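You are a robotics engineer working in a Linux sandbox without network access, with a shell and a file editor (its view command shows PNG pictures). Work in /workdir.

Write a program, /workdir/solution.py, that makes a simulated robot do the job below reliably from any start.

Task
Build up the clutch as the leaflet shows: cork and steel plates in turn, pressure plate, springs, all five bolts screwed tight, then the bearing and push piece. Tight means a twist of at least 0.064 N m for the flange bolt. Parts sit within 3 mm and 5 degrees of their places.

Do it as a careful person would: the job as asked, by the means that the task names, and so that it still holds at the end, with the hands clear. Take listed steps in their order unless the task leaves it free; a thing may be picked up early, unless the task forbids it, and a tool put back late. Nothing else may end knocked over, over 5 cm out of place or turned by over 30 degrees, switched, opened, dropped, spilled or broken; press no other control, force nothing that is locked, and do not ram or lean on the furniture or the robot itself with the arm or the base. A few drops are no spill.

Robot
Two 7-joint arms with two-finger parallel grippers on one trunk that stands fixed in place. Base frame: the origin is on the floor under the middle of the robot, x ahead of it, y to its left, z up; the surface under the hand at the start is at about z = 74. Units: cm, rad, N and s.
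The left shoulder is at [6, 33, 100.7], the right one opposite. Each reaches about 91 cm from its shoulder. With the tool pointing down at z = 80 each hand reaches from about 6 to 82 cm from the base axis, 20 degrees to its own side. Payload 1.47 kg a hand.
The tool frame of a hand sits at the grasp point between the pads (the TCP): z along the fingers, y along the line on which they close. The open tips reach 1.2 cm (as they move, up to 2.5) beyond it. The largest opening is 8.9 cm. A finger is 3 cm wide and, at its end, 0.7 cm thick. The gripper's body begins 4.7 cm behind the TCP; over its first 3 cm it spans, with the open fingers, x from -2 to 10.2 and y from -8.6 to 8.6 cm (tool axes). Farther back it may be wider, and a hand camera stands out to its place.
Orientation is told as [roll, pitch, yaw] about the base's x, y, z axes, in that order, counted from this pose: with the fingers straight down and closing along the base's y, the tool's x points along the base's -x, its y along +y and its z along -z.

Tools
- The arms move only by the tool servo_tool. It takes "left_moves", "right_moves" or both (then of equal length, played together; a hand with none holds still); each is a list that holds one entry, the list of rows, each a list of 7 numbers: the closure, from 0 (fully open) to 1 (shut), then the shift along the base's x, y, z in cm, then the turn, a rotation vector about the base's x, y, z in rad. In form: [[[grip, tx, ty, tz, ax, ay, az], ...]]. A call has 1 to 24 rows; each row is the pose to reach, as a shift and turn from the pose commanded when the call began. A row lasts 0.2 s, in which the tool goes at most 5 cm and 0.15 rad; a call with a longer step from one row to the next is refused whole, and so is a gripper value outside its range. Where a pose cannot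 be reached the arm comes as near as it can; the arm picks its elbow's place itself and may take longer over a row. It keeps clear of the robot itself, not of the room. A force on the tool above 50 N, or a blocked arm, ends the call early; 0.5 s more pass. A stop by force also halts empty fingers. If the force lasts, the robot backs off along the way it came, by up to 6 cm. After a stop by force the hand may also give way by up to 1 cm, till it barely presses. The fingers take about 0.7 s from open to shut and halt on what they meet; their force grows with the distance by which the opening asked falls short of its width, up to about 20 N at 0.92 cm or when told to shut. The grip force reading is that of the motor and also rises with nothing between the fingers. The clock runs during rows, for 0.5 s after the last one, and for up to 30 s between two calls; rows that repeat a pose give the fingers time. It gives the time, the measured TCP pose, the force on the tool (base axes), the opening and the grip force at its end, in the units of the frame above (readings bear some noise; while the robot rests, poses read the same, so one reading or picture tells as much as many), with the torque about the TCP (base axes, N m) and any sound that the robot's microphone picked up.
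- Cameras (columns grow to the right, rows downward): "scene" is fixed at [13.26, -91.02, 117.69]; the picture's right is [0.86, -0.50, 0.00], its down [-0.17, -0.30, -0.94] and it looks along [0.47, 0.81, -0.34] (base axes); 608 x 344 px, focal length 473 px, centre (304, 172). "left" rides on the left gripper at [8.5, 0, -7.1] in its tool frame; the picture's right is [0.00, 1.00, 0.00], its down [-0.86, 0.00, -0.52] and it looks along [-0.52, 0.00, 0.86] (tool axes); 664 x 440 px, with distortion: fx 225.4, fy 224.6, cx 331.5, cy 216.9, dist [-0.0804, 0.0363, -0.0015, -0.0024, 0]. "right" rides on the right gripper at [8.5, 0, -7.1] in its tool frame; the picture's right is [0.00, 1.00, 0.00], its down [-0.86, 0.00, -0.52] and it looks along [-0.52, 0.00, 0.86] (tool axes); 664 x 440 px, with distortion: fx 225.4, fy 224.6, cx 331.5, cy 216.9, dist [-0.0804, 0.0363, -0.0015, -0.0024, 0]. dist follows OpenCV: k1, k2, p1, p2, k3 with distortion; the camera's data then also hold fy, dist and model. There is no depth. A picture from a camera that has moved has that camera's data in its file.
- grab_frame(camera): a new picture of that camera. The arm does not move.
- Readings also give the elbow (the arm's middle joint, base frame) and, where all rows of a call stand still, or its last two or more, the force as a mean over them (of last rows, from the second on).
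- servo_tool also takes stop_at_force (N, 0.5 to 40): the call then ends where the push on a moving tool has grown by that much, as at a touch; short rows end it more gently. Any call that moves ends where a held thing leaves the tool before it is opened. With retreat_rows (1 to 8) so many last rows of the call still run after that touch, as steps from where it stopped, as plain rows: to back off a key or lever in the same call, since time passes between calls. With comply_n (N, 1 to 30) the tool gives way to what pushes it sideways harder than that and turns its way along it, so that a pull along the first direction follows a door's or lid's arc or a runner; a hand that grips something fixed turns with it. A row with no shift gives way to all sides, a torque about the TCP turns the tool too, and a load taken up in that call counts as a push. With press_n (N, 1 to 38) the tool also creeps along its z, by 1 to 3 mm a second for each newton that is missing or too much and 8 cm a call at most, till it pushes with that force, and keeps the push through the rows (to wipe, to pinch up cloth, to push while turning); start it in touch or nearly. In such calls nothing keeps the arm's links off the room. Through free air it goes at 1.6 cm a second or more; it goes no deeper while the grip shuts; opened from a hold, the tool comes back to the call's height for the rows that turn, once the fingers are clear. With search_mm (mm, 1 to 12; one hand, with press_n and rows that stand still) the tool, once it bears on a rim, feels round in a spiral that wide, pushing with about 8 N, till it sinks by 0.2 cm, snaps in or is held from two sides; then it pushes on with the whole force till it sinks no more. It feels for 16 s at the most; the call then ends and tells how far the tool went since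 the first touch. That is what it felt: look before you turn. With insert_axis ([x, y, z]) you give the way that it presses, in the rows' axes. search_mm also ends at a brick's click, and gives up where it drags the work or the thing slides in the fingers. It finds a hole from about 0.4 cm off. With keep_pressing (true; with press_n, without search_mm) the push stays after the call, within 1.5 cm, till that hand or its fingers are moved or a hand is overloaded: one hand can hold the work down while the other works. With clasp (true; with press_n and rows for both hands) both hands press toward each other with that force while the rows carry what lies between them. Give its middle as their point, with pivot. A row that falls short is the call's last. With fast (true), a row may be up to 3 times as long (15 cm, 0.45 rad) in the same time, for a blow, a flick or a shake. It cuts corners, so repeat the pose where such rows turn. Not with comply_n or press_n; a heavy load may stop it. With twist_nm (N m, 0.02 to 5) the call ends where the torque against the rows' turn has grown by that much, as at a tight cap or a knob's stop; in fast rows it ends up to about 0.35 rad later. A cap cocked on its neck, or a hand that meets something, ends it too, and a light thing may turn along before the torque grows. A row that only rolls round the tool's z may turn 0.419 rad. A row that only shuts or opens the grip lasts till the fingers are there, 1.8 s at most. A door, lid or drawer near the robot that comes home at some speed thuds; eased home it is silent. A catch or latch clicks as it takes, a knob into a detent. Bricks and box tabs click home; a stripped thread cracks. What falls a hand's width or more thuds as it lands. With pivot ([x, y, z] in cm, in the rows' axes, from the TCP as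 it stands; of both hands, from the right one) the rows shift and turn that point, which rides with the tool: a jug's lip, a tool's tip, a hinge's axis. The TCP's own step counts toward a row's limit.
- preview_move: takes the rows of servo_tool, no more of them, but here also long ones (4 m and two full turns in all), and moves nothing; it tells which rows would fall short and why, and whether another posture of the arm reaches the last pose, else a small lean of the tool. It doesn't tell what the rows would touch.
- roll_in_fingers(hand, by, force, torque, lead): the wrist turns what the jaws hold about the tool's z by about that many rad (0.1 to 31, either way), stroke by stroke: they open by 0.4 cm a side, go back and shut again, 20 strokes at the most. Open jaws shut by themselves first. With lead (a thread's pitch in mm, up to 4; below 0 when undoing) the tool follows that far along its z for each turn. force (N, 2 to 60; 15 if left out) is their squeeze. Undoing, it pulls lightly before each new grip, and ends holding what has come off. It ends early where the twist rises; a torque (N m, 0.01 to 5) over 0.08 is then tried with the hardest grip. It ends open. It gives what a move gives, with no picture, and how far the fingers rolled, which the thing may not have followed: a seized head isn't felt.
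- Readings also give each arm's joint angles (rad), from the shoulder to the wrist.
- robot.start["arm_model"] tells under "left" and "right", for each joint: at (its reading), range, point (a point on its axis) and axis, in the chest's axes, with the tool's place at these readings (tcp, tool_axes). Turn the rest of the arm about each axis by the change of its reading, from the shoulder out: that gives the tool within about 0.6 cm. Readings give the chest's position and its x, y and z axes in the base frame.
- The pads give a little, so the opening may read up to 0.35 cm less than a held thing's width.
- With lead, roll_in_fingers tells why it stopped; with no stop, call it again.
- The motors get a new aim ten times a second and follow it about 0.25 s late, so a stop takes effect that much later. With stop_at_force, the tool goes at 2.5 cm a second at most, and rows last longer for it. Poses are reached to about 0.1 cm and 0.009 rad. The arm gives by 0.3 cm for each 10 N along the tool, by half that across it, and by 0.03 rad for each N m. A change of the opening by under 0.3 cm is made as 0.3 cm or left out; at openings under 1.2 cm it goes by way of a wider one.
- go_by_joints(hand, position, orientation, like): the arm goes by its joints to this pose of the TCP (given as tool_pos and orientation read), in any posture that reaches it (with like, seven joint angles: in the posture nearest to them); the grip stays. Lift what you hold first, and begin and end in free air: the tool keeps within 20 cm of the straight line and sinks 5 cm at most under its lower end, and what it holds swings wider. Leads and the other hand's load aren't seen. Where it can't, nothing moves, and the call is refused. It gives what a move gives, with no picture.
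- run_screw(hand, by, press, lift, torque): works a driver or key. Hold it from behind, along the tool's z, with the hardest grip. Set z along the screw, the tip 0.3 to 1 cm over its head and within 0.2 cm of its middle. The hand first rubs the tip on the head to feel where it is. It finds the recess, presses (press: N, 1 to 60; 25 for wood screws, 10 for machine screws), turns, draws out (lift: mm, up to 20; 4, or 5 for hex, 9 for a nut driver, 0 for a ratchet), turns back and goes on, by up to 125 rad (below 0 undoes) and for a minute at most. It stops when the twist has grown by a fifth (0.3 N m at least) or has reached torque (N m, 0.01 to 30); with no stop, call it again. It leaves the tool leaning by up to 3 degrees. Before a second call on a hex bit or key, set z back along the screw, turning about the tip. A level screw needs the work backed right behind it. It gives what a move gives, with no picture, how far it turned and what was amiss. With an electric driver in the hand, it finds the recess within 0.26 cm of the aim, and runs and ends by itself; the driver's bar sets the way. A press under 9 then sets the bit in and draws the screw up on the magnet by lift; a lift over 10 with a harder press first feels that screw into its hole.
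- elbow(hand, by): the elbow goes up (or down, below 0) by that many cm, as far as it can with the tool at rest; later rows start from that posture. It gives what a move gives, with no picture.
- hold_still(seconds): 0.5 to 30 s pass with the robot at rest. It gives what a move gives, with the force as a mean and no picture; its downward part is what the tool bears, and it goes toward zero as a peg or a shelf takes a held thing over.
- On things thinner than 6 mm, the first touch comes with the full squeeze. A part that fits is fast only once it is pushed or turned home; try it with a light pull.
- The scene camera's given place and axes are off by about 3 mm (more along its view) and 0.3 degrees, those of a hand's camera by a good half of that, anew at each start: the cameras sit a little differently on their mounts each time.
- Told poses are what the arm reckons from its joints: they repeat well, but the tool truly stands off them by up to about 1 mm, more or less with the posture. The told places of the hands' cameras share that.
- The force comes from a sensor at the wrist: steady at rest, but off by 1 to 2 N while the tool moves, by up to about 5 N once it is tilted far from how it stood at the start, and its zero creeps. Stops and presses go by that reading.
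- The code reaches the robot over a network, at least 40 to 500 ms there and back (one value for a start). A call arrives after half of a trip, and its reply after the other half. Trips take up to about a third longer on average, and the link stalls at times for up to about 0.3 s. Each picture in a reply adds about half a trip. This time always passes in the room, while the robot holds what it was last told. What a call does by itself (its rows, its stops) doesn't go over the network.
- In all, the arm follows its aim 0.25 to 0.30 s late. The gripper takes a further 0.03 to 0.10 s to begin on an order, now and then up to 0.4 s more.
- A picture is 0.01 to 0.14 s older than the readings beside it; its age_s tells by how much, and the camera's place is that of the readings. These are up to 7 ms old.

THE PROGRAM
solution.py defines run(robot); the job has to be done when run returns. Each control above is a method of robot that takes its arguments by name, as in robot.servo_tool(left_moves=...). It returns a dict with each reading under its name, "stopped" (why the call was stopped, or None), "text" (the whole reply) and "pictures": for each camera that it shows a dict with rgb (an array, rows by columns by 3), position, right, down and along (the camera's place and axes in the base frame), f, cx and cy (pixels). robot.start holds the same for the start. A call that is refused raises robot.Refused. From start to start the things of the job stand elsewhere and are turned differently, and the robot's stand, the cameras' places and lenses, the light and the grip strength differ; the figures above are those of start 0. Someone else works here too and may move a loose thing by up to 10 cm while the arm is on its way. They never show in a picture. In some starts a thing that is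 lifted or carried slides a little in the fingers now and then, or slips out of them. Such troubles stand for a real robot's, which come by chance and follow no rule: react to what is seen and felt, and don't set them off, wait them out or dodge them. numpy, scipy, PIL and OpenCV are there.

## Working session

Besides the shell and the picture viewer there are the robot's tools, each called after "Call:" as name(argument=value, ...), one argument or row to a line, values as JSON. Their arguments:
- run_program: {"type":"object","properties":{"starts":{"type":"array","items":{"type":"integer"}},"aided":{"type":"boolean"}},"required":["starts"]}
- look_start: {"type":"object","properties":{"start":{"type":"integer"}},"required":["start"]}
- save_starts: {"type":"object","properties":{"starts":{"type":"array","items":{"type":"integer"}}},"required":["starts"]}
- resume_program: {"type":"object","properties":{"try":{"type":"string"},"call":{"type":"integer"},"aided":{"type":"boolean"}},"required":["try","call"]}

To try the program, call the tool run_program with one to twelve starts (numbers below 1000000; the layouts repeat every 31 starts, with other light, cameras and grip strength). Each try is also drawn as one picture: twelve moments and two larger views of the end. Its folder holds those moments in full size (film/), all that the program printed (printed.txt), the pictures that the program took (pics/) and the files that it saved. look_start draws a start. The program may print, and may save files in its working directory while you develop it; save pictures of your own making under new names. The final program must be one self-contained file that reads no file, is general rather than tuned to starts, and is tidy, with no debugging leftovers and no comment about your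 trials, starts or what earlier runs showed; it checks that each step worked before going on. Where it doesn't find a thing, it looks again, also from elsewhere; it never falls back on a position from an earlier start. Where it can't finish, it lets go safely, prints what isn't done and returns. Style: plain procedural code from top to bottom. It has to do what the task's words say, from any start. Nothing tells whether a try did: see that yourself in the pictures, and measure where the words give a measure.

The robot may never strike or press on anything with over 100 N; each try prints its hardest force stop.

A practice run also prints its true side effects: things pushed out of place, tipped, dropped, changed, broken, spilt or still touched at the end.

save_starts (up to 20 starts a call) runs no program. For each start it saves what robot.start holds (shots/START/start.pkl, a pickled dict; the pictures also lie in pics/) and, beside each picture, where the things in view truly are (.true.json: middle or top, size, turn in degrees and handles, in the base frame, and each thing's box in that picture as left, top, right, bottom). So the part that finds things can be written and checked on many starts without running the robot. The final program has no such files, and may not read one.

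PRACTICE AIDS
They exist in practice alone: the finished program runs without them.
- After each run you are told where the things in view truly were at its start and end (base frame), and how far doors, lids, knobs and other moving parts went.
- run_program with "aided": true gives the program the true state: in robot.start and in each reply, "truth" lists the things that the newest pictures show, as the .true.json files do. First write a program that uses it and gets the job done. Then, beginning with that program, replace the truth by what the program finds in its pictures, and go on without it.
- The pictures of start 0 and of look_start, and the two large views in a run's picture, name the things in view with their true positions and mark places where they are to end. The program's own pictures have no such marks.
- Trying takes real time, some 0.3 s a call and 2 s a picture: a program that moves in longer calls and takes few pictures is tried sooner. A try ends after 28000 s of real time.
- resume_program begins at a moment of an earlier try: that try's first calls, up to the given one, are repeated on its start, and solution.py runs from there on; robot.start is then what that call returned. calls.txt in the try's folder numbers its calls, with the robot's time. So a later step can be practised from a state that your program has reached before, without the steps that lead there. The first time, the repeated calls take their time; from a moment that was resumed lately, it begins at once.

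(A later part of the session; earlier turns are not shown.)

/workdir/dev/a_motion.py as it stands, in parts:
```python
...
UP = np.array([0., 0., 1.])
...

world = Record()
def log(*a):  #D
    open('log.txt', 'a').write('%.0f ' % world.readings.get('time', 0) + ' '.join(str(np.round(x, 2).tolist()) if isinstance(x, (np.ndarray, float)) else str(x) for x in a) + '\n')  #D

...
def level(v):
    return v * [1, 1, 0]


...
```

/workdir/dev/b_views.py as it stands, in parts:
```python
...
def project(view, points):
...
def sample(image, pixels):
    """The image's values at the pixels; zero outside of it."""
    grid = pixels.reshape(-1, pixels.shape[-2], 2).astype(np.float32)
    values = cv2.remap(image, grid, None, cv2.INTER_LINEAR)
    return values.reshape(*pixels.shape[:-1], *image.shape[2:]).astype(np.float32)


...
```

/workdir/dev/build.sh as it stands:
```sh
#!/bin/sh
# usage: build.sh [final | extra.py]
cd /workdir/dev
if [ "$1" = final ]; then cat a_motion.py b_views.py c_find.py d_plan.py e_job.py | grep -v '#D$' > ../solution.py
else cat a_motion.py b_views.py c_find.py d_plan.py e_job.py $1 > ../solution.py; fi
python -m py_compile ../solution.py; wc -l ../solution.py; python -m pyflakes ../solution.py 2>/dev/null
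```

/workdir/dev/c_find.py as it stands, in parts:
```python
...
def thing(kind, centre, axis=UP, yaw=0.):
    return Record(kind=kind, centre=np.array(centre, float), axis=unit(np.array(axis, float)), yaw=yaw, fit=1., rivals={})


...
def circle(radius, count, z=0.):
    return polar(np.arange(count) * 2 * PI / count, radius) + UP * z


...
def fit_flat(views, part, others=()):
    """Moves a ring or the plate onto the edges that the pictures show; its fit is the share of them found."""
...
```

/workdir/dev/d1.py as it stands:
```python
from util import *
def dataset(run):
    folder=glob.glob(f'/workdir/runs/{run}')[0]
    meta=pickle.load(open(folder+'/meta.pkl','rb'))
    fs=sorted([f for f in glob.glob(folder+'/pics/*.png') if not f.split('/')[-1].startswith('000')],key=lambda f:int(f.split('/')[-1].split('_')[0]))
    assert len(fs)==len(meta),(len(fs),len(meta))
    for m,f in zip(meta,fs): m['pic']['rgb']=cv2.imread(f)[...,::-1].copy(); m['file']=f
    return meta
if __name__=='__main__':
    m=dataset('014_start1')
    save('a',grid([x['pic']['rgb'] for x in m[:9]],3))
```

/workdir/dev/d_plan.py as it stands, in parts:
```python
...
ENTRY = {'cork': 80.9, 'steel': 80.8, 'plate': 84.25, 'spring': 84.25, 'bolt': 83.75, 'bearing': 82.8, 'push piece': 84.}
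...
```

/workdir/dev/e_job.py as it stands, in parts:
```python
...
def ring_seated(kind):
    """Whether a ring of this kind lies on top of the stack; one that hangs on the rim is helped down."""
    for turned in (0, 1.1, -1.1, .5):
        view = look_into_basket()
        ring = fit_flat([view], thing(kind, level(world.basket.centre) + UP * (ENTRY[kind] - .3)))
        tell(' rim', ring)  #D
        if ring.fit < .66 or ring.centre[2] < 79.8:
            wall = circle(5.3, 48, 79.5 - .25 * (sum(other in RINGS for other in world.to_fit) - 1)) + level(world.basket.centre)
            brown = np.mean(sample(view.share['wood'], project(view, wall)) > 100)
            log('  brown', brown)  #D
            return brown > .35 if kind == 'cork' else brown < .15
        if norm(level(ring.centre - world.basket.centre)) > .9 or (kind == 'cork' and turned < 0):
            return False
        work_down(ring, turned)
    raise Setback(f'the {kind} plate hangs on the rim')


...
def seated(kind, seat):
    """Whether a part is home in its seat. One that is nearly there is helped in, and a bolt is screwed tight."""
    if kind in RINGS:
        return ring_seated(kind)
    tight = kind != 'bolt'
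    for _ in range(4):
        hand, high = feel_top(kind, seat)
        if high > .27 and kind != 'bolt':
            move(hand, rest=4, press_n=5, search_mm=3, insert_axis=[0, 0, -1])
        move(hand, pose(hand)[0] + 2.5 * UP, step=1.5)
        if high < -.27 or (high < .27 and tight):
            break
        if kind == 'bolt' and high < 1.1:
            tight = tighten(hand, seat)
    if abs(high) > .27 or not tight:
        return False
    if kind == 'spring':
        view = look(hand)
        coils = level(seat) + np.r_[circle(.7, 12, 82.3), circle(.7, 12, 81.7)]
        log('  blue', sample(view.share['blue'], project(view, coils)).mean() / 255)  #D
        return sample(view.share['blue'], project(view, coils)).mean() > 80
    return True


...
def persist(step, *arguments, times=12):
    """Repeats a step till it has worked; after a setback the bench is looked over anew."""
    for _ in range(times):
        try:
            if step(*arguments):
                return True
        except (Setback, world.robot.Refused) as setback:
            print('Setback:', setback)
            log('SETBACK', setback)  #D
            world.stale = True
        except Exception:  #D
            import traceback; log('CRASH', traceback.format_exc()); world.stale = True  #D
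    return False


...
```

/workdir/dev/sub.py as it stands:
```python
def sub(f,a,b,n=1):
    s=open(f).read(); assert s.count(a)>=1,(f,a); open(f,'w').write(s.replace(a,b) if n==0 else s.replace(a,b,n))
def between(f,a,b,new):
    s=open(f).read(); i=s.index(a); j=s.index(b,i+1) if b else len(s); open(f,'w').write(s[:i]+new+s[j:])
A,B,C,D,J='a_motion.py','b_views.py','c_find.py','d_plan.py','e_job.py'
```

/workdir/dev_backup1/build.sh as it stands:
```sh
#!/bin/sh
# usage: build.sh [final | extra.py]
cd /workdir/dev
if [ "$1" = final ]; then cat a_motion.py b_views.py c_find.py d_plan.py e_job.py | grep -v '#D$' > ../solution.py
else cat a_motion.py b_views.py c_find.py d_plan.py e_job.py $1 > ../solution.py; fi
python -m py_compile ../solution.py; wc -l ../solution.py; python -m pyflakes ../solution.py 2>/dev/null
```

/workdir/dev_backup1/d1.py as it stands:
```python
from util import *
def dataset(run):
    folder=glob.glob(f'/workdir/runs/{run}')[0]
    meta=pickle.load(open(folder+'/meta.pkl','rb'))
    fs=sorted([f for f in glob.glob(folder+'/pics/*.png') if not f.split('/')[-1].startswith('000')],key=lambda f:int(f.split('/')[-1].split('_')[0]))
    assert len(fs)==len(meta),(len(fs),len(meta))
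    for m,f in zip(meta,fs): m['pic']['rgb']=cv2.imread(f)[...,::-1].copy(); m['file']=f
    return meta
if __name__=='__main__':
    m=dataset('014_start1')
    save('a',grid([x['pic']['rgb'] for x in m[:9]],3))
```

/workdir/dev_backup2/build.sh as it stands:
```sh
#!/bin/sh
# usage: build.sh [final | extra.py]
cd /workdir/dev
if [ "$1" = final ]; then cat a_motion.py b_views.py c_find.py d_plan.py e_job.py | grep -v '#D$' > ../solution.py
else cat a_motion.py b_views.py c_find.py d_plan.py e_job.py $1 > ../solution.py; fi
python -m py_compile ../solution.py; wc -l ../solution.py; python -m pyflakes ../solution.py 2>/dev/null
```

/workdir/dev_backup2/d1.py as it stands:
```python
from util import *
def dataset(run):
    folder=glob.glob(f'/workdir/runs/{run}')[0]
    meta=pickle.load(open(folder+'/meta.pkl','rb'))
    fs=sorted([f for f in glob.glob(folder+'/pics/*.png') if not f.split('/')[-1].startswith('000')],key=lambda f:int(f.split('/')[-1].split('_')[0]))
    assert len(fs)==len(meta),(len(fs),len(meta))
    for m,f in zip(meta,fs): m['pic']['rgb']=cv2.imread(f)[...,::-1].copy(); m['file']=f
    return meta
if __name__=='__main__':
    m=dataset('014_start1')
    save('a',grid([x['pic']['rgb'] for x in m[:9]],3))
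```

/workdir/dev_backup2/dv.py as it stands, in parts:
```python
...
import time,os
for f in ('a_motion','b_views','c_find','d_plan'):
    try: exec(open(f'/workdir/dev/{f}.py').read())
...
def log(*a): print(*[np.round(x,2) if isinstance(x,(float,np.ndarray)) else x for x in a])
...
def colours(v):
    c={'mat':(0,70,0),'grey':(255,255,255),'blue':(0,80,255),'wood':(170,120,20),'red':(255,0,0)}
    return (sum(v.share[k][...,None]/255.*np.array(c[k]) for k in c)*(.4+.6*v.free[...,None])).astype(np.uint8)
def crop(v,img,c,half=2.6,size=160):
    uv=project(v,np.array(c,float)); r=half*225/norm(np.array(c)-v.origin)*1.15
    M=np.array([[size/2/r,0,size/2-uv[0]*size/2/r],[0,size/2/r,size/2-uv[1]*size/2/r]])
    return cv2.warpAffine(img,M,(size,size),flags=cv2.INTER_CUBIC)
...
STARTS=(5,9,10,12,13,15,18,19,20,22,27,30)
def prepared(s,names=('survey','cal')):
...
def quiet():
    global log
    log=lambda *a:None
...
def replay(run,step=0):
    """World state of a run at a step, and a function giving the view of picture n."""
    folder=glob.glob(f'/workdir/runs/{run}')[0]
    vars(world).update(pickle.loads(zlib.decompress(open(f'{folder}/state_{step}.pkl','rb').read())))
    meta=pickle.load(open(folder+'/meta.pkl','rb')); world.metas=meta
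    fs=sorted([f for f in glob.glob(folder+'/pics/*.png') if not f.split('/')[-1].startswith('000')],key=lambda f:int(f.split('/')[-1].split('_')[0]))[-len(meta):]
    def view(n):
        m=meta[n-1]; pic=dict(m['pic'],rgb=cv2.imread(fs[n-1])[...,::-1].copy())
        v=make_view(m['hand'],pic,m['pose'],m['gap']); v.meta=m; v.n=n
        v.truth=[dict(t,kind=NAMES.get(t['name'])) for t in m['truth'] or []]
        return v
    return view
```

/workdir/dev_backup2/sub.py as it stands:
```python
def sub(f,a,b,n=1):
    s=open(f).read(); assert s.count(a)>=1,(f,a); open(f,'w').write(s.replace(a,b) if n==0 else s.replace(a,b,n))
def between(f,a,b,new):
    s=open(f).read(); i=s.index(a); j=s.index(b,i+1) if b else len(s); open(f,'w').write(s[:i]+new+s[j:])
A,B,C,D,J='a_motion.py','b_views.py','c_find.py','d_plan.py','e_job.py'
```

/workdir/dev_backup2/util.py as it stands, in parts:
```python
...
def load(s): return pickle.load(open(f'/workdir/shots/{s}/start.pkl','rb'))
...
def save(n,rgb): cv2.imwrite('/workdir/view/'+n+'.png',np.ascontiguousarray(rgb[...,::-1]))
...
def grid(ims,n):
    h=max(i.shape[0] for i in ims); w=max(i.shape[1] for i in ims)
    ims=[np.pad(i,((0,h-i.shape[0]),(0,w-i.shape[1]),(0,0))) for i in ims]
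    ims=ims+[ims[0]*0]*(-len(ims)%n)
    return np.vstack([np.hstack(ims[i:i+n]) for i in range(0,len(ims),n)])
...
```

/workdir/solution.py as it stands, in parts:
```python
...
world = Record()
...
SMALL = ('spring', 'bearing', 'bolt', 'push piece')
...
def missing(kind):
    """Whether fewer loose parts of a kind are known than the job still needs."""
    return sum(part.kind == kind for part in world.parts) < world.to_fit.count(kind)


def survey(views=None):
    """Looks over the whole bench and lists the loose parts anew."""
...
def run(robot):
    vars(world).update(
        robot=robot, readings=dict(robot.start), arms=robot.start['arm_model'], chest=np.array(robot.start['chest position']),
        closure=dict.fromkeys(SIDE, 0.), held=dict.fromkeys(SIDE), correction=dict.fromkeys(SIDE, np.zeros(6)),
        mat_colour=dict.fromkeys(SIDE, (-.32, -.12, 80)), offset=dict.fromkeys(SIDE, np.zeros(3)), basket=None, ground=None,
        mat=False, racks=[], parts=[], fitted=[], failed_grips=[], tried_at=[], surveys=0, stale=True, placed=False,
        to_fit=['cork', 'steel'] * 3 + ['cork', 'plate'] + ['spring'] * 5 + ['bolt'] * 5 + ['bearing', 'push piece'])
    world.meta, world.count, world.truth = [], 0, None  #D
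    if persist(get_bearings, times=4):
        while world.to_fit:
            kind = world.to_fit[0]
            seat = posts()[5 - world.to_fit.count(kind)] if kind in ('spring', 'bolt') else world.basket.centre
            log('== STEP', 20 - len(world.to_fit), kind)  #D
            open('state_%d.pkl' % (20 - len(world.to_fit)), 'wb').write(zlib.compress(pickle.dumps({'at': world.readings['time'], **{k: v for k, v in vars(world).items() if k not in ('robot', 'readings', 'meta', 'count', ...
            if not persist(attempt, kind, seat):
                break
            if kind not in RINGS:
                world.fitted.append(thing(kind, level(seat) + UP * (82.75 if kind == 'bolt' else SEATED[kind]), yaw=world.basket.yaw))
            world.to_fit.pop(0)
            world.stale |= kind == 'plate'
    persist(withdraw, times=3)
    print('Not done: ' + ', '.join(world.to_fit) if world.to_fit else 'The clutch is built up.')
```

```bash
cd /workdir/dev; cat > lint.py <<'E'
import ast,builtins,sys,symtable,re
src=open('/workdir/solution.py').read()
top=symtable.symtable(src,'s','exec')
g={s.get_name() for s in top.get_symbols() if s.is_assigned() or s.is_imported() or s.is_namespace()}
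used=set()
def walk(t):
    for s in t.get_symbols():
        if s.is_referenced() and (s.is_global() or t is top):
            used.add(s.get_name())
            if s.get_name() not in g and not hasattr(builtins,s.get_name()): print('undefined',s.get_name(),'in',t.get_name())
        if t is not top and t.get_type()=='function' and s.is_local() and not s.is_referenced() and s.get_name()!='_':
            def ref(c): return any(x.get_name()==s.get_name() and x.is_free() for x in c.get_symbols()) or any(ref(d) for d in c.get_children())
            if not any(ref(c) for c in t.get_children()): print('unused local',s.get_name(),'in',t.get_name())
    for c in t.get_children(): walk(c)
walk(top)
print('unused globals',sorted(g-used))
reads=set(re.findall(r'world\.(\w+)',src)); init=set(re.findall(r'(\w+)=',src[src.index('vars(world).update('):].split('if persist')[0]))
print('world fields not initialised',sorted(reads-init))
E
python lint.py
python - <<'E'
import re
s=open('/workdir/dev/dv.py').read()
s=s.replace("    V=[]\n","    world.mat=False; world.racks=[]; world.parts=[]; world.tried_at=[]; world.count=0; world.truth=None; world.to_fit=['cork','steel']*3+['cork','plate']+['spring']*5+['bolt']*5+['bearing','push piece']\n    V=[]\n",1)
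s=s.replace("'d_plan')","'d_plan','e_job')")
s=s.replace("    meta=pickle.load(open(folder+'/meta.pkl','rb')); world.metas=meta\n","    meta=pickle.load(open(folder+'/meta.pkl','rb')); world.metas=meta\n    for k,v in dict(mat=False,boards=[],tried_at=[],count=0,truth=None,readings={},to_fit=(['cork','steel']*3+['cork','plate']+['spring']*5+['bolt']*5+['bearing','push piece'])[step:]).items(): vars(world).setdefault(k,v)\n")
open('/workdir/dev/dv.py','w').write(s)
E
cat > t29.py <<'E'
from dv import *
import dv
quiet()
for s in STARTS:
    V,T=prepared(s); S=[v for v in V if v.name=='survey']
    t0=time.time(); survey(S); P=world.parts
    print(s,'%.0fs'%(time.time()-t0),sum(p.kind not in SMALL for p in P),' | '.join(k[:3]+' '+' '.join('%d'%(100*p.fit)+('' if p.axis[2]>.9 else '-' if p.axis[2]>-.7 else 'v') for p in P if p.kind==k) for k in SMALL),[k for k in set(world.to_fit) if missing(k)], len(world.boards),flush=True)
E
python t29.py
```

```text
unused local .0 in genexpr
unused local .0 in genexpr
unused local .0 in genexpr
unused local red0 in make_view
unused local blue0 in make_view
unused local noise in make_view
unused local total in make_view
unused local low in hulls
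unused local high in hulls
unused local .0 in genexpr
unused local name in genexpr
unused local .0 in genexpr
unused local .0 in genexpr
unused local .0 in genexpr
unused local .0 in genexpr
unused local .0 in genexpr
unused local .0 in genexpr
unused local others in fit_flat
unused local .0 in genexpr
unused local x in distances
unused local .0 in genexpr
unused local name in genexpr
unused local .0 in genexpr
unused local .0 in genexpr
unused local .0 in genexpr
unused local padded in resting_poses
unused local rows in resting_poses
unused local columns in resting_poses
unused local .0 in genexpr
unused local .0 in genexpr
unused local .0 in genexpr
unused local .0 in genexpr
unused local flat in find_rack
unused local sideways in find_rack
unused local .0 in genexpr
unused local .0 in genexpr
unused local .0 in genexpr
unused local sin in lowest
unused local centres in distances
unused local axes in distances
unused local shape in overlap
unused local centre in overlap
unused local axis in overlap
unused local .0 in genexpr
unused local part in tint
unused local name in tint
unused local radius in tint
unused local centre in identify
unused local others in identify
unused local value in find_small
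unused local .0 in genexpr
unused local .0 in genexpr
unused local part in sort_out
unused local stroke in hand_points
unused local without in obstacles
unused local terrain in safe_heights
unused local .0 in genexpr
unused local .0 in genexpr
unused local .0 in genexpr
unused local .0 in genexpr
unused local kind in truth_of
unused local names in truth_of
unused local .0 in genexpr
unused local .0 in genexpr
unused local .0 in genexpr
unused local part in forget
unused local .0 in genexpr
unused local shift in work_down
unused local angle in work_down
unused local .0 in genexpr
unused local .0 in genexpr
unused globals ['run']
world fields not initialised ['bench', 'boards', 'candidates', 'count', 'free_mat', 'meta', 'results', 'seat_terrain', 'truth']
5 9s 8 spr 86- 81 85 86 77- | bea 83 79- | bol 78- 79 76 79 79 | pus 71 [] 1
9 8s 8 spr 75- 86 83 80 75 | bea 79 | bol 73- 73- 75- 64 79 | pus 59 [] 1
10 8s 8 spr 86 86 84 82 82 | bea 86- 57- | bol 76- 71- 75 67 72 74- | pus 63 [] 1
12 7s 8 spr 84 81 82 79 85 | bea 85- | bol 77- 60- 64 57 | pus 67 ['bolt'] 2
13 8s 8 spr 84 80 87 83 82 | bea 78- | bol 74 77- 75- 73 51- | pus 57 [] 1
15 9s 8 spr 77- 88 80 86 79- | bea 81 52- 52- | bol 79 69 75- 61- 77 | pus 63 [] 1
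18 8s 8 spr 86 77- 87 83 73- | bea 66- 53 61- | bol 77 75- 74v 67- 79 60- | pus 65 [] 1
19 8s 8 spr 84 87- 86 86 84 | bea 81- | bol 80 77- 74- 63- 50- | pus 69 [] 1
20 7s 8 spr 84 78 83 87 79 | bea 76 | bol 74- 76- 67- 70 73- | pus 66 [] 2
22 10s 8 spr 86 83 77- 80 84 | bea 82 58- 52- | bol 74- 78- 77 71 74 | pus 76 [] 1
27 9s 8 spr 82- 80- 86- 83 79 | bea 81 | bol 77- 66- 76- 79- 63- | pus 77 [] 1
30 9s 8 spr 85- 87- 83- 87 79- | bea 81 66- 77- | bol 79- 77- 74- 76- 80 | pus 75 [] 1
```

```bash
cd /workdir/dev; cat t28.py; grep -h RING ../runs/020_start1/log.txt | head -30 | cut -c1-170; cat x_hang.py
```

```text
from dv import *
import re
quiet()
for s in (1,11,12):
    run='020_start%d'%s; view=replay(run,0)
    for l in open(f'/workdir/runs/{run}/log.txt'):
        m=re.search(r'RING (\w+) pic (\d+) \[(.*?)\] dyaw (\S+) tilt (\d+)',l)
        if not m: continue
        kind,n,c=m[1],int(m[2]),np.array(eval(m[3])); v=view(n); B=world.basket
        p=fit_flat([v],thing(kind,level(B.centre)+UP*(80.85 if kind=='cork' else 80.3)))
        e=p.centre-level(B.centre)-c; dy=np.degrees(wrap(p.yaw-B.yaw,2*PI/REPEATS[kind]))-float(m[4])
        slots=circle(6.15,8,79.7)@turn_z(B.yaw).T+level(B.centre)
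        far=np.argsort(-norm(slots-v.origin))[:3]
        g=[sample(v.share['grey'],project(v,slots[k]+circle(.15,6))).mean()/255 for k in far]
        print(s,n,kind,'HUNG' if c[2]>80 else '    ','%.1f fit %.2f z %.1f tilt %d'%(c[2],p.fit,p.centre[2],np.degrees(np.arccos(p.axis[2]))),*((e[:2],'%.1f'%dy) if c[2]>80 else ()),np.round(g,1) if kind=='steel' else '')
97 RING cork pic 15 [-0.26, 0.46, 80.8] dyaw -2.97 tilt 3
116 RING cork pic 16 [-0.36, 0.46, 80.8] dyaw -3.97 tilt 2
135 RING cork pic 17 [0.04, 0.06, 78.1] dyaw 0.03 tilt 0
174 RING steel pic 23 [-0.06, 0.06, 80.2] dyaw -3.97 tilt 1
194 RING steel pic 24 [0.04, 0.06, 78.4] dyaw 0.03 tilt 0
233 RING cork pic 30 [0.04, -0.04, 80.8] dyaw -2.97 tilt 0
250 RING cork pic 31 [0.04, 0.06, 78.6] dyaw 0.03 tilt 0
290 RING steel pic 37 [-0.06, -0.04, 80.3] dyaw -14.97 tilt 0
309 RING steel pic 38 [0.04, 0.06, 78.8] dyaw 0.03 tilt 0
347 RING cork pic 44 [0.04, 0.06, 80.8] dyaw 16.03 tilt 0
365 RING cork pic 45 [0.04, 0.06, 80.8] dyaw 12.03 tilt 0
386 RING cork pic 46 [0.04, -0.04, 80.8] dyaw 9.03 tilt 0
403 RING cork pic 47 [0.04, 0.26, 80.8] dyaw 6.03 tilt 0

_measure, _seat, _attempt = measure_hold, seat_part, attempt
RNG = np.random.default_rng(int(abs(hash(str(__import__('os').getcwd()))) % 10000))
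def measure_hold(hand, view):
    _measure(hand, view); held = world.held[hand]
    if norm(level(as_held(held, *pose(hand)).centre - world.basket.centre)) < 2 and held.kind in RINGS:
        e = RNG.choice([-1, 1]) * RNG.uniform(.05, .28); o = polar(RNG.uniform(0, 7), RNG.uniform(0, .5))
        held.axes = held.axes @ turn_z(e); held.centre = held.centre + o; log('INJECT', e * 57.3, o)
def top_ring(kind):
    f = [t for t in world.truth if kind in t['name'] and norm(level(np.array(t['centre']) - world.basket.centre)) < 4]
    return max(f, key=lambda t: t['centre'][2]) if f else None
def check_view(hand):
    R = turn_z(heading(world.basket.centre - shoulder(hand)) + PI) @ turn([0, .3, 0]) @ POINTING_DOWN
    travel(hand, world.basket.centre + 6.5 * UP - 17 * R @ CAMERA_LOOKS - R @ CAMERA_AT, R, WIDEST); look(hand)
def seat_part(hand, seat):
    kind = world.held[hand].kind; _seat(hand, seat); look(hand)
    if kind not in RINGS: return
    for k in range(4):
        check_view(hand); t = top_ring(kind); c = np.array(t['centre'])
        dy = wrap(np.radians(t['yaw']) - world.basket.yaw, 2 * PI / REPEATS[kind])
        log('RING', kind, 'pic', world.count, c - level(world.basket.centre), 'dyaw', dy * 57.3, 'tilt', t['tilt'])
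        if (c[2] < 79.65 and t['tilt'] < 2) or k == 3: break
        R = turn_z(heading(world.basket.centre - shoulder(hand)) + PI + (0, 1.2, -1.)[k]) @ POINTING_DOWN
        p = level(c) + UP * (80. + tip_reach(WIDEST))
        travel(hand, p + 2.5 * UP, R, WIDEST); settle(hand, p + 1.8 * UP, R)
        short = lower(hand, p, R, .15, 2.5); p0, R0 = pose(hand); shift = level(world.basket.centre - c)
        rows = [(p0 + s * shift, turn_z(-s * dy) @ R0) for s in np.linspace(0, 1, 7)[1:]]
        rows += [(p0 + shift + polar(a * 1.5, .1), turn_z(-dy + .1 * np.sin(a)) @ R0) for a in np.linspace(0, 2 * PI, 13)[1:]]
        follow(hand, rows, press_n=2)
        log('TWIST touch', 80 + short, 'end', pose(hand)[0][2] - tip_reach(WIDEST), world.readings[hand + '_contact_force'], gap(hand))
        move(hand, level(pose(hand)[0]) + UP * (p[2] + 3), step=1.)
COUNT = [0]
def attempt(kind, seat):
    if kind == 'plate': raise SystemExit
    COUNT[0] += 1
    if COUNT[0] in (6, 8):
        hand, _ = pick(choose(kind), seat); _measure(hand, look(hand)); part = set_down(hand); world.parts[-1].fit = 1; log('FLAT ON MAT', kind)
        world.tried_at += [p.centre for p in world.parts if p.kind == kind and p is not part] * 3
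        return False
    return _attempt(kind, seat)
_run = run
def run(robot):
    try: _run(robot)
    except SystemExit: pass
```

```bash
cd /workdir/dev; cat > t30.py <<'E'
from dv import *
import re
quiet(); ims=[]
for s in (1,11,12,2):
    run='020_start%d'%s; view=replay(run,0)
    for l in open(f'/workdir/runs/{run}/log.txt'):
        m=re.search(r'RING (\w+) pic (\d+) \[(.*?)\] dyaw (\S+) tilt (\d+)',l)
        if not m: continue
        kind,n,c=m[1],int(m[2]),np.array(eval(m[3])); v=view(n); B=world.basket
        if c[2]>80: continue
        wall = circle(5.3, 48, c[2]) + level(world.basket.centre)
        brown = np.mean(sample(v.share['wood'], project(v, wall)) > 100)
        p=fit_flat([v],thing(kind,level(B.centre)+UP*(ENTRY[kind]-.3)))
        print(s,n,kind,c[2],'brown %.2f fit %.2f z %.1f'%(brown,p.fit,p.centre[2]))
        if len(ims)<8: ims+= [crop(v,v.rgb,level(B.centre)+79*UP,8,300),crop(v,colours(v),level(B.centre)+79*UP,8,300)]
save('a',grid(ims,4))
E
python t30.py
```

```text
1 17 cork 78.1 brown 0.42 fit 0.45 z 80.9
1 24 steel 78.4 brown 0.00 fit 0.44 z 80.7
1 31 cork 78.6 brown 0.54 fit 0.46 z 80.8
1 38 steel 78.8 brown 0.00 fit 0.52 z 80.5
11 17 cork 78.1 brown 0.40 fit 0.45 z 80.8
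11 24 steel 78.4 brown 0.00 fit 0.56 z 80.7
11 32 cork 78.6 brown 0.54 fit 0.48 z 80.6
11 41 steel 78.8 brown 0.00 fit 0.49 z 80.7
11 49 cork 79.1 brown 0.58 fit 0.52 z 80.6
11 67 steel 79.3 brown 0.00 fit 0.44 z 80.6
11 78 cork 79.5 brown 0.50 fit 0.40 z 80.5
12 16 cork 78.1 brown 0.56 fit 0.51 z 80.6
12 23 steel 78.4 brown 0.00 fit 0.44 z 80.6
12 31 cork 78.6 brown 0.54 fit 0.57 z 80.9
12 38 steel 78.8 brown 0.00 fit 0.46 z 80.5
12 45 cork 79.1 brown 0.54 fit 0.52 z 80.9
12 54 steel 79.3 brown 0.00 fit 0.54 z 80.1
12 65 cork 79.5 brown 0.58 fit 0.42 z 80.7
```

View /workdir/view/a.png

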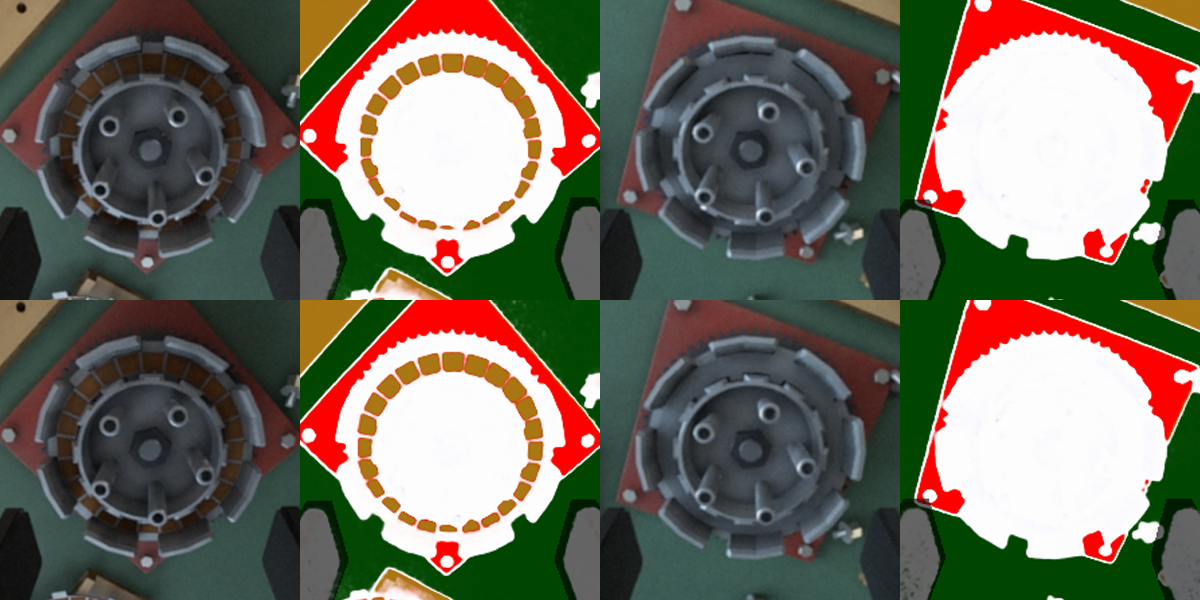

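```bash
cd /workdir/dev; python - <<'E'
from sub import *
sub(J,"brown = np.mean(sample(view.share['wood'], project(view, wall)) > 100)","brown = np.mean(sample(cv2.add(view.share['wood'], view.share['red']), project(view, wall)) > 100)")
sub(J,"return brown > .35 if kind == 'cork' else brown < .15","return (brown > .25) == (kind == 'cork')")
sub(J,"        return sample(view.share['blue'], project(view, coils)).mean() > 80\n","        return True  #D\n        return sample(view.share['blue'], project(view, coils)).mean() > 80\n")
E
sed -i "s/sample(v.share\['wood'\], project/sample(cv2.add(v.share['wood'],v.share['red']), project/" t30.py; python t30.py | cut -d' ' -f3,6 | tr '\n' ' '; ./build.sh
```

```text
cork 0.58 steel 0.00 cork 0.65 steel 0.00 cork 0.54 steel 0.00 cork 0.73 steel 0.00 cork 0.71 steel 0.00 cork 0.58 cork 0.71 steel 0.00 cork 0.73 steel 0.00 cork 0.85 steel 0.00 cork 0.77 1801 ../solution.py
```

```bash
cd /workdir/dev; python - <<'E'
from sub import *
sub(J,"    for _ in range(times):\n        try:\n","    for _ in range(times):\n        if step is not withdraw and (world.readings['time'] > LIMIT or CRASHES[0] > 3): return False  #D\n        try:\n")
sub(J,"import traceback; log('CRASH', traceback.format_exc()); world.stale = True  #D","import traceback; log('CRASH', traceback.format_exc()); world.stale = True; CRASHES[0] += 1  #D")
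sub(A,"world = Record()\n","world = Record()\nLIMIT, CRASHES = 3300, [0]  #D\n")
E
./build.sh
```

```text
1803 ../solution.py
```

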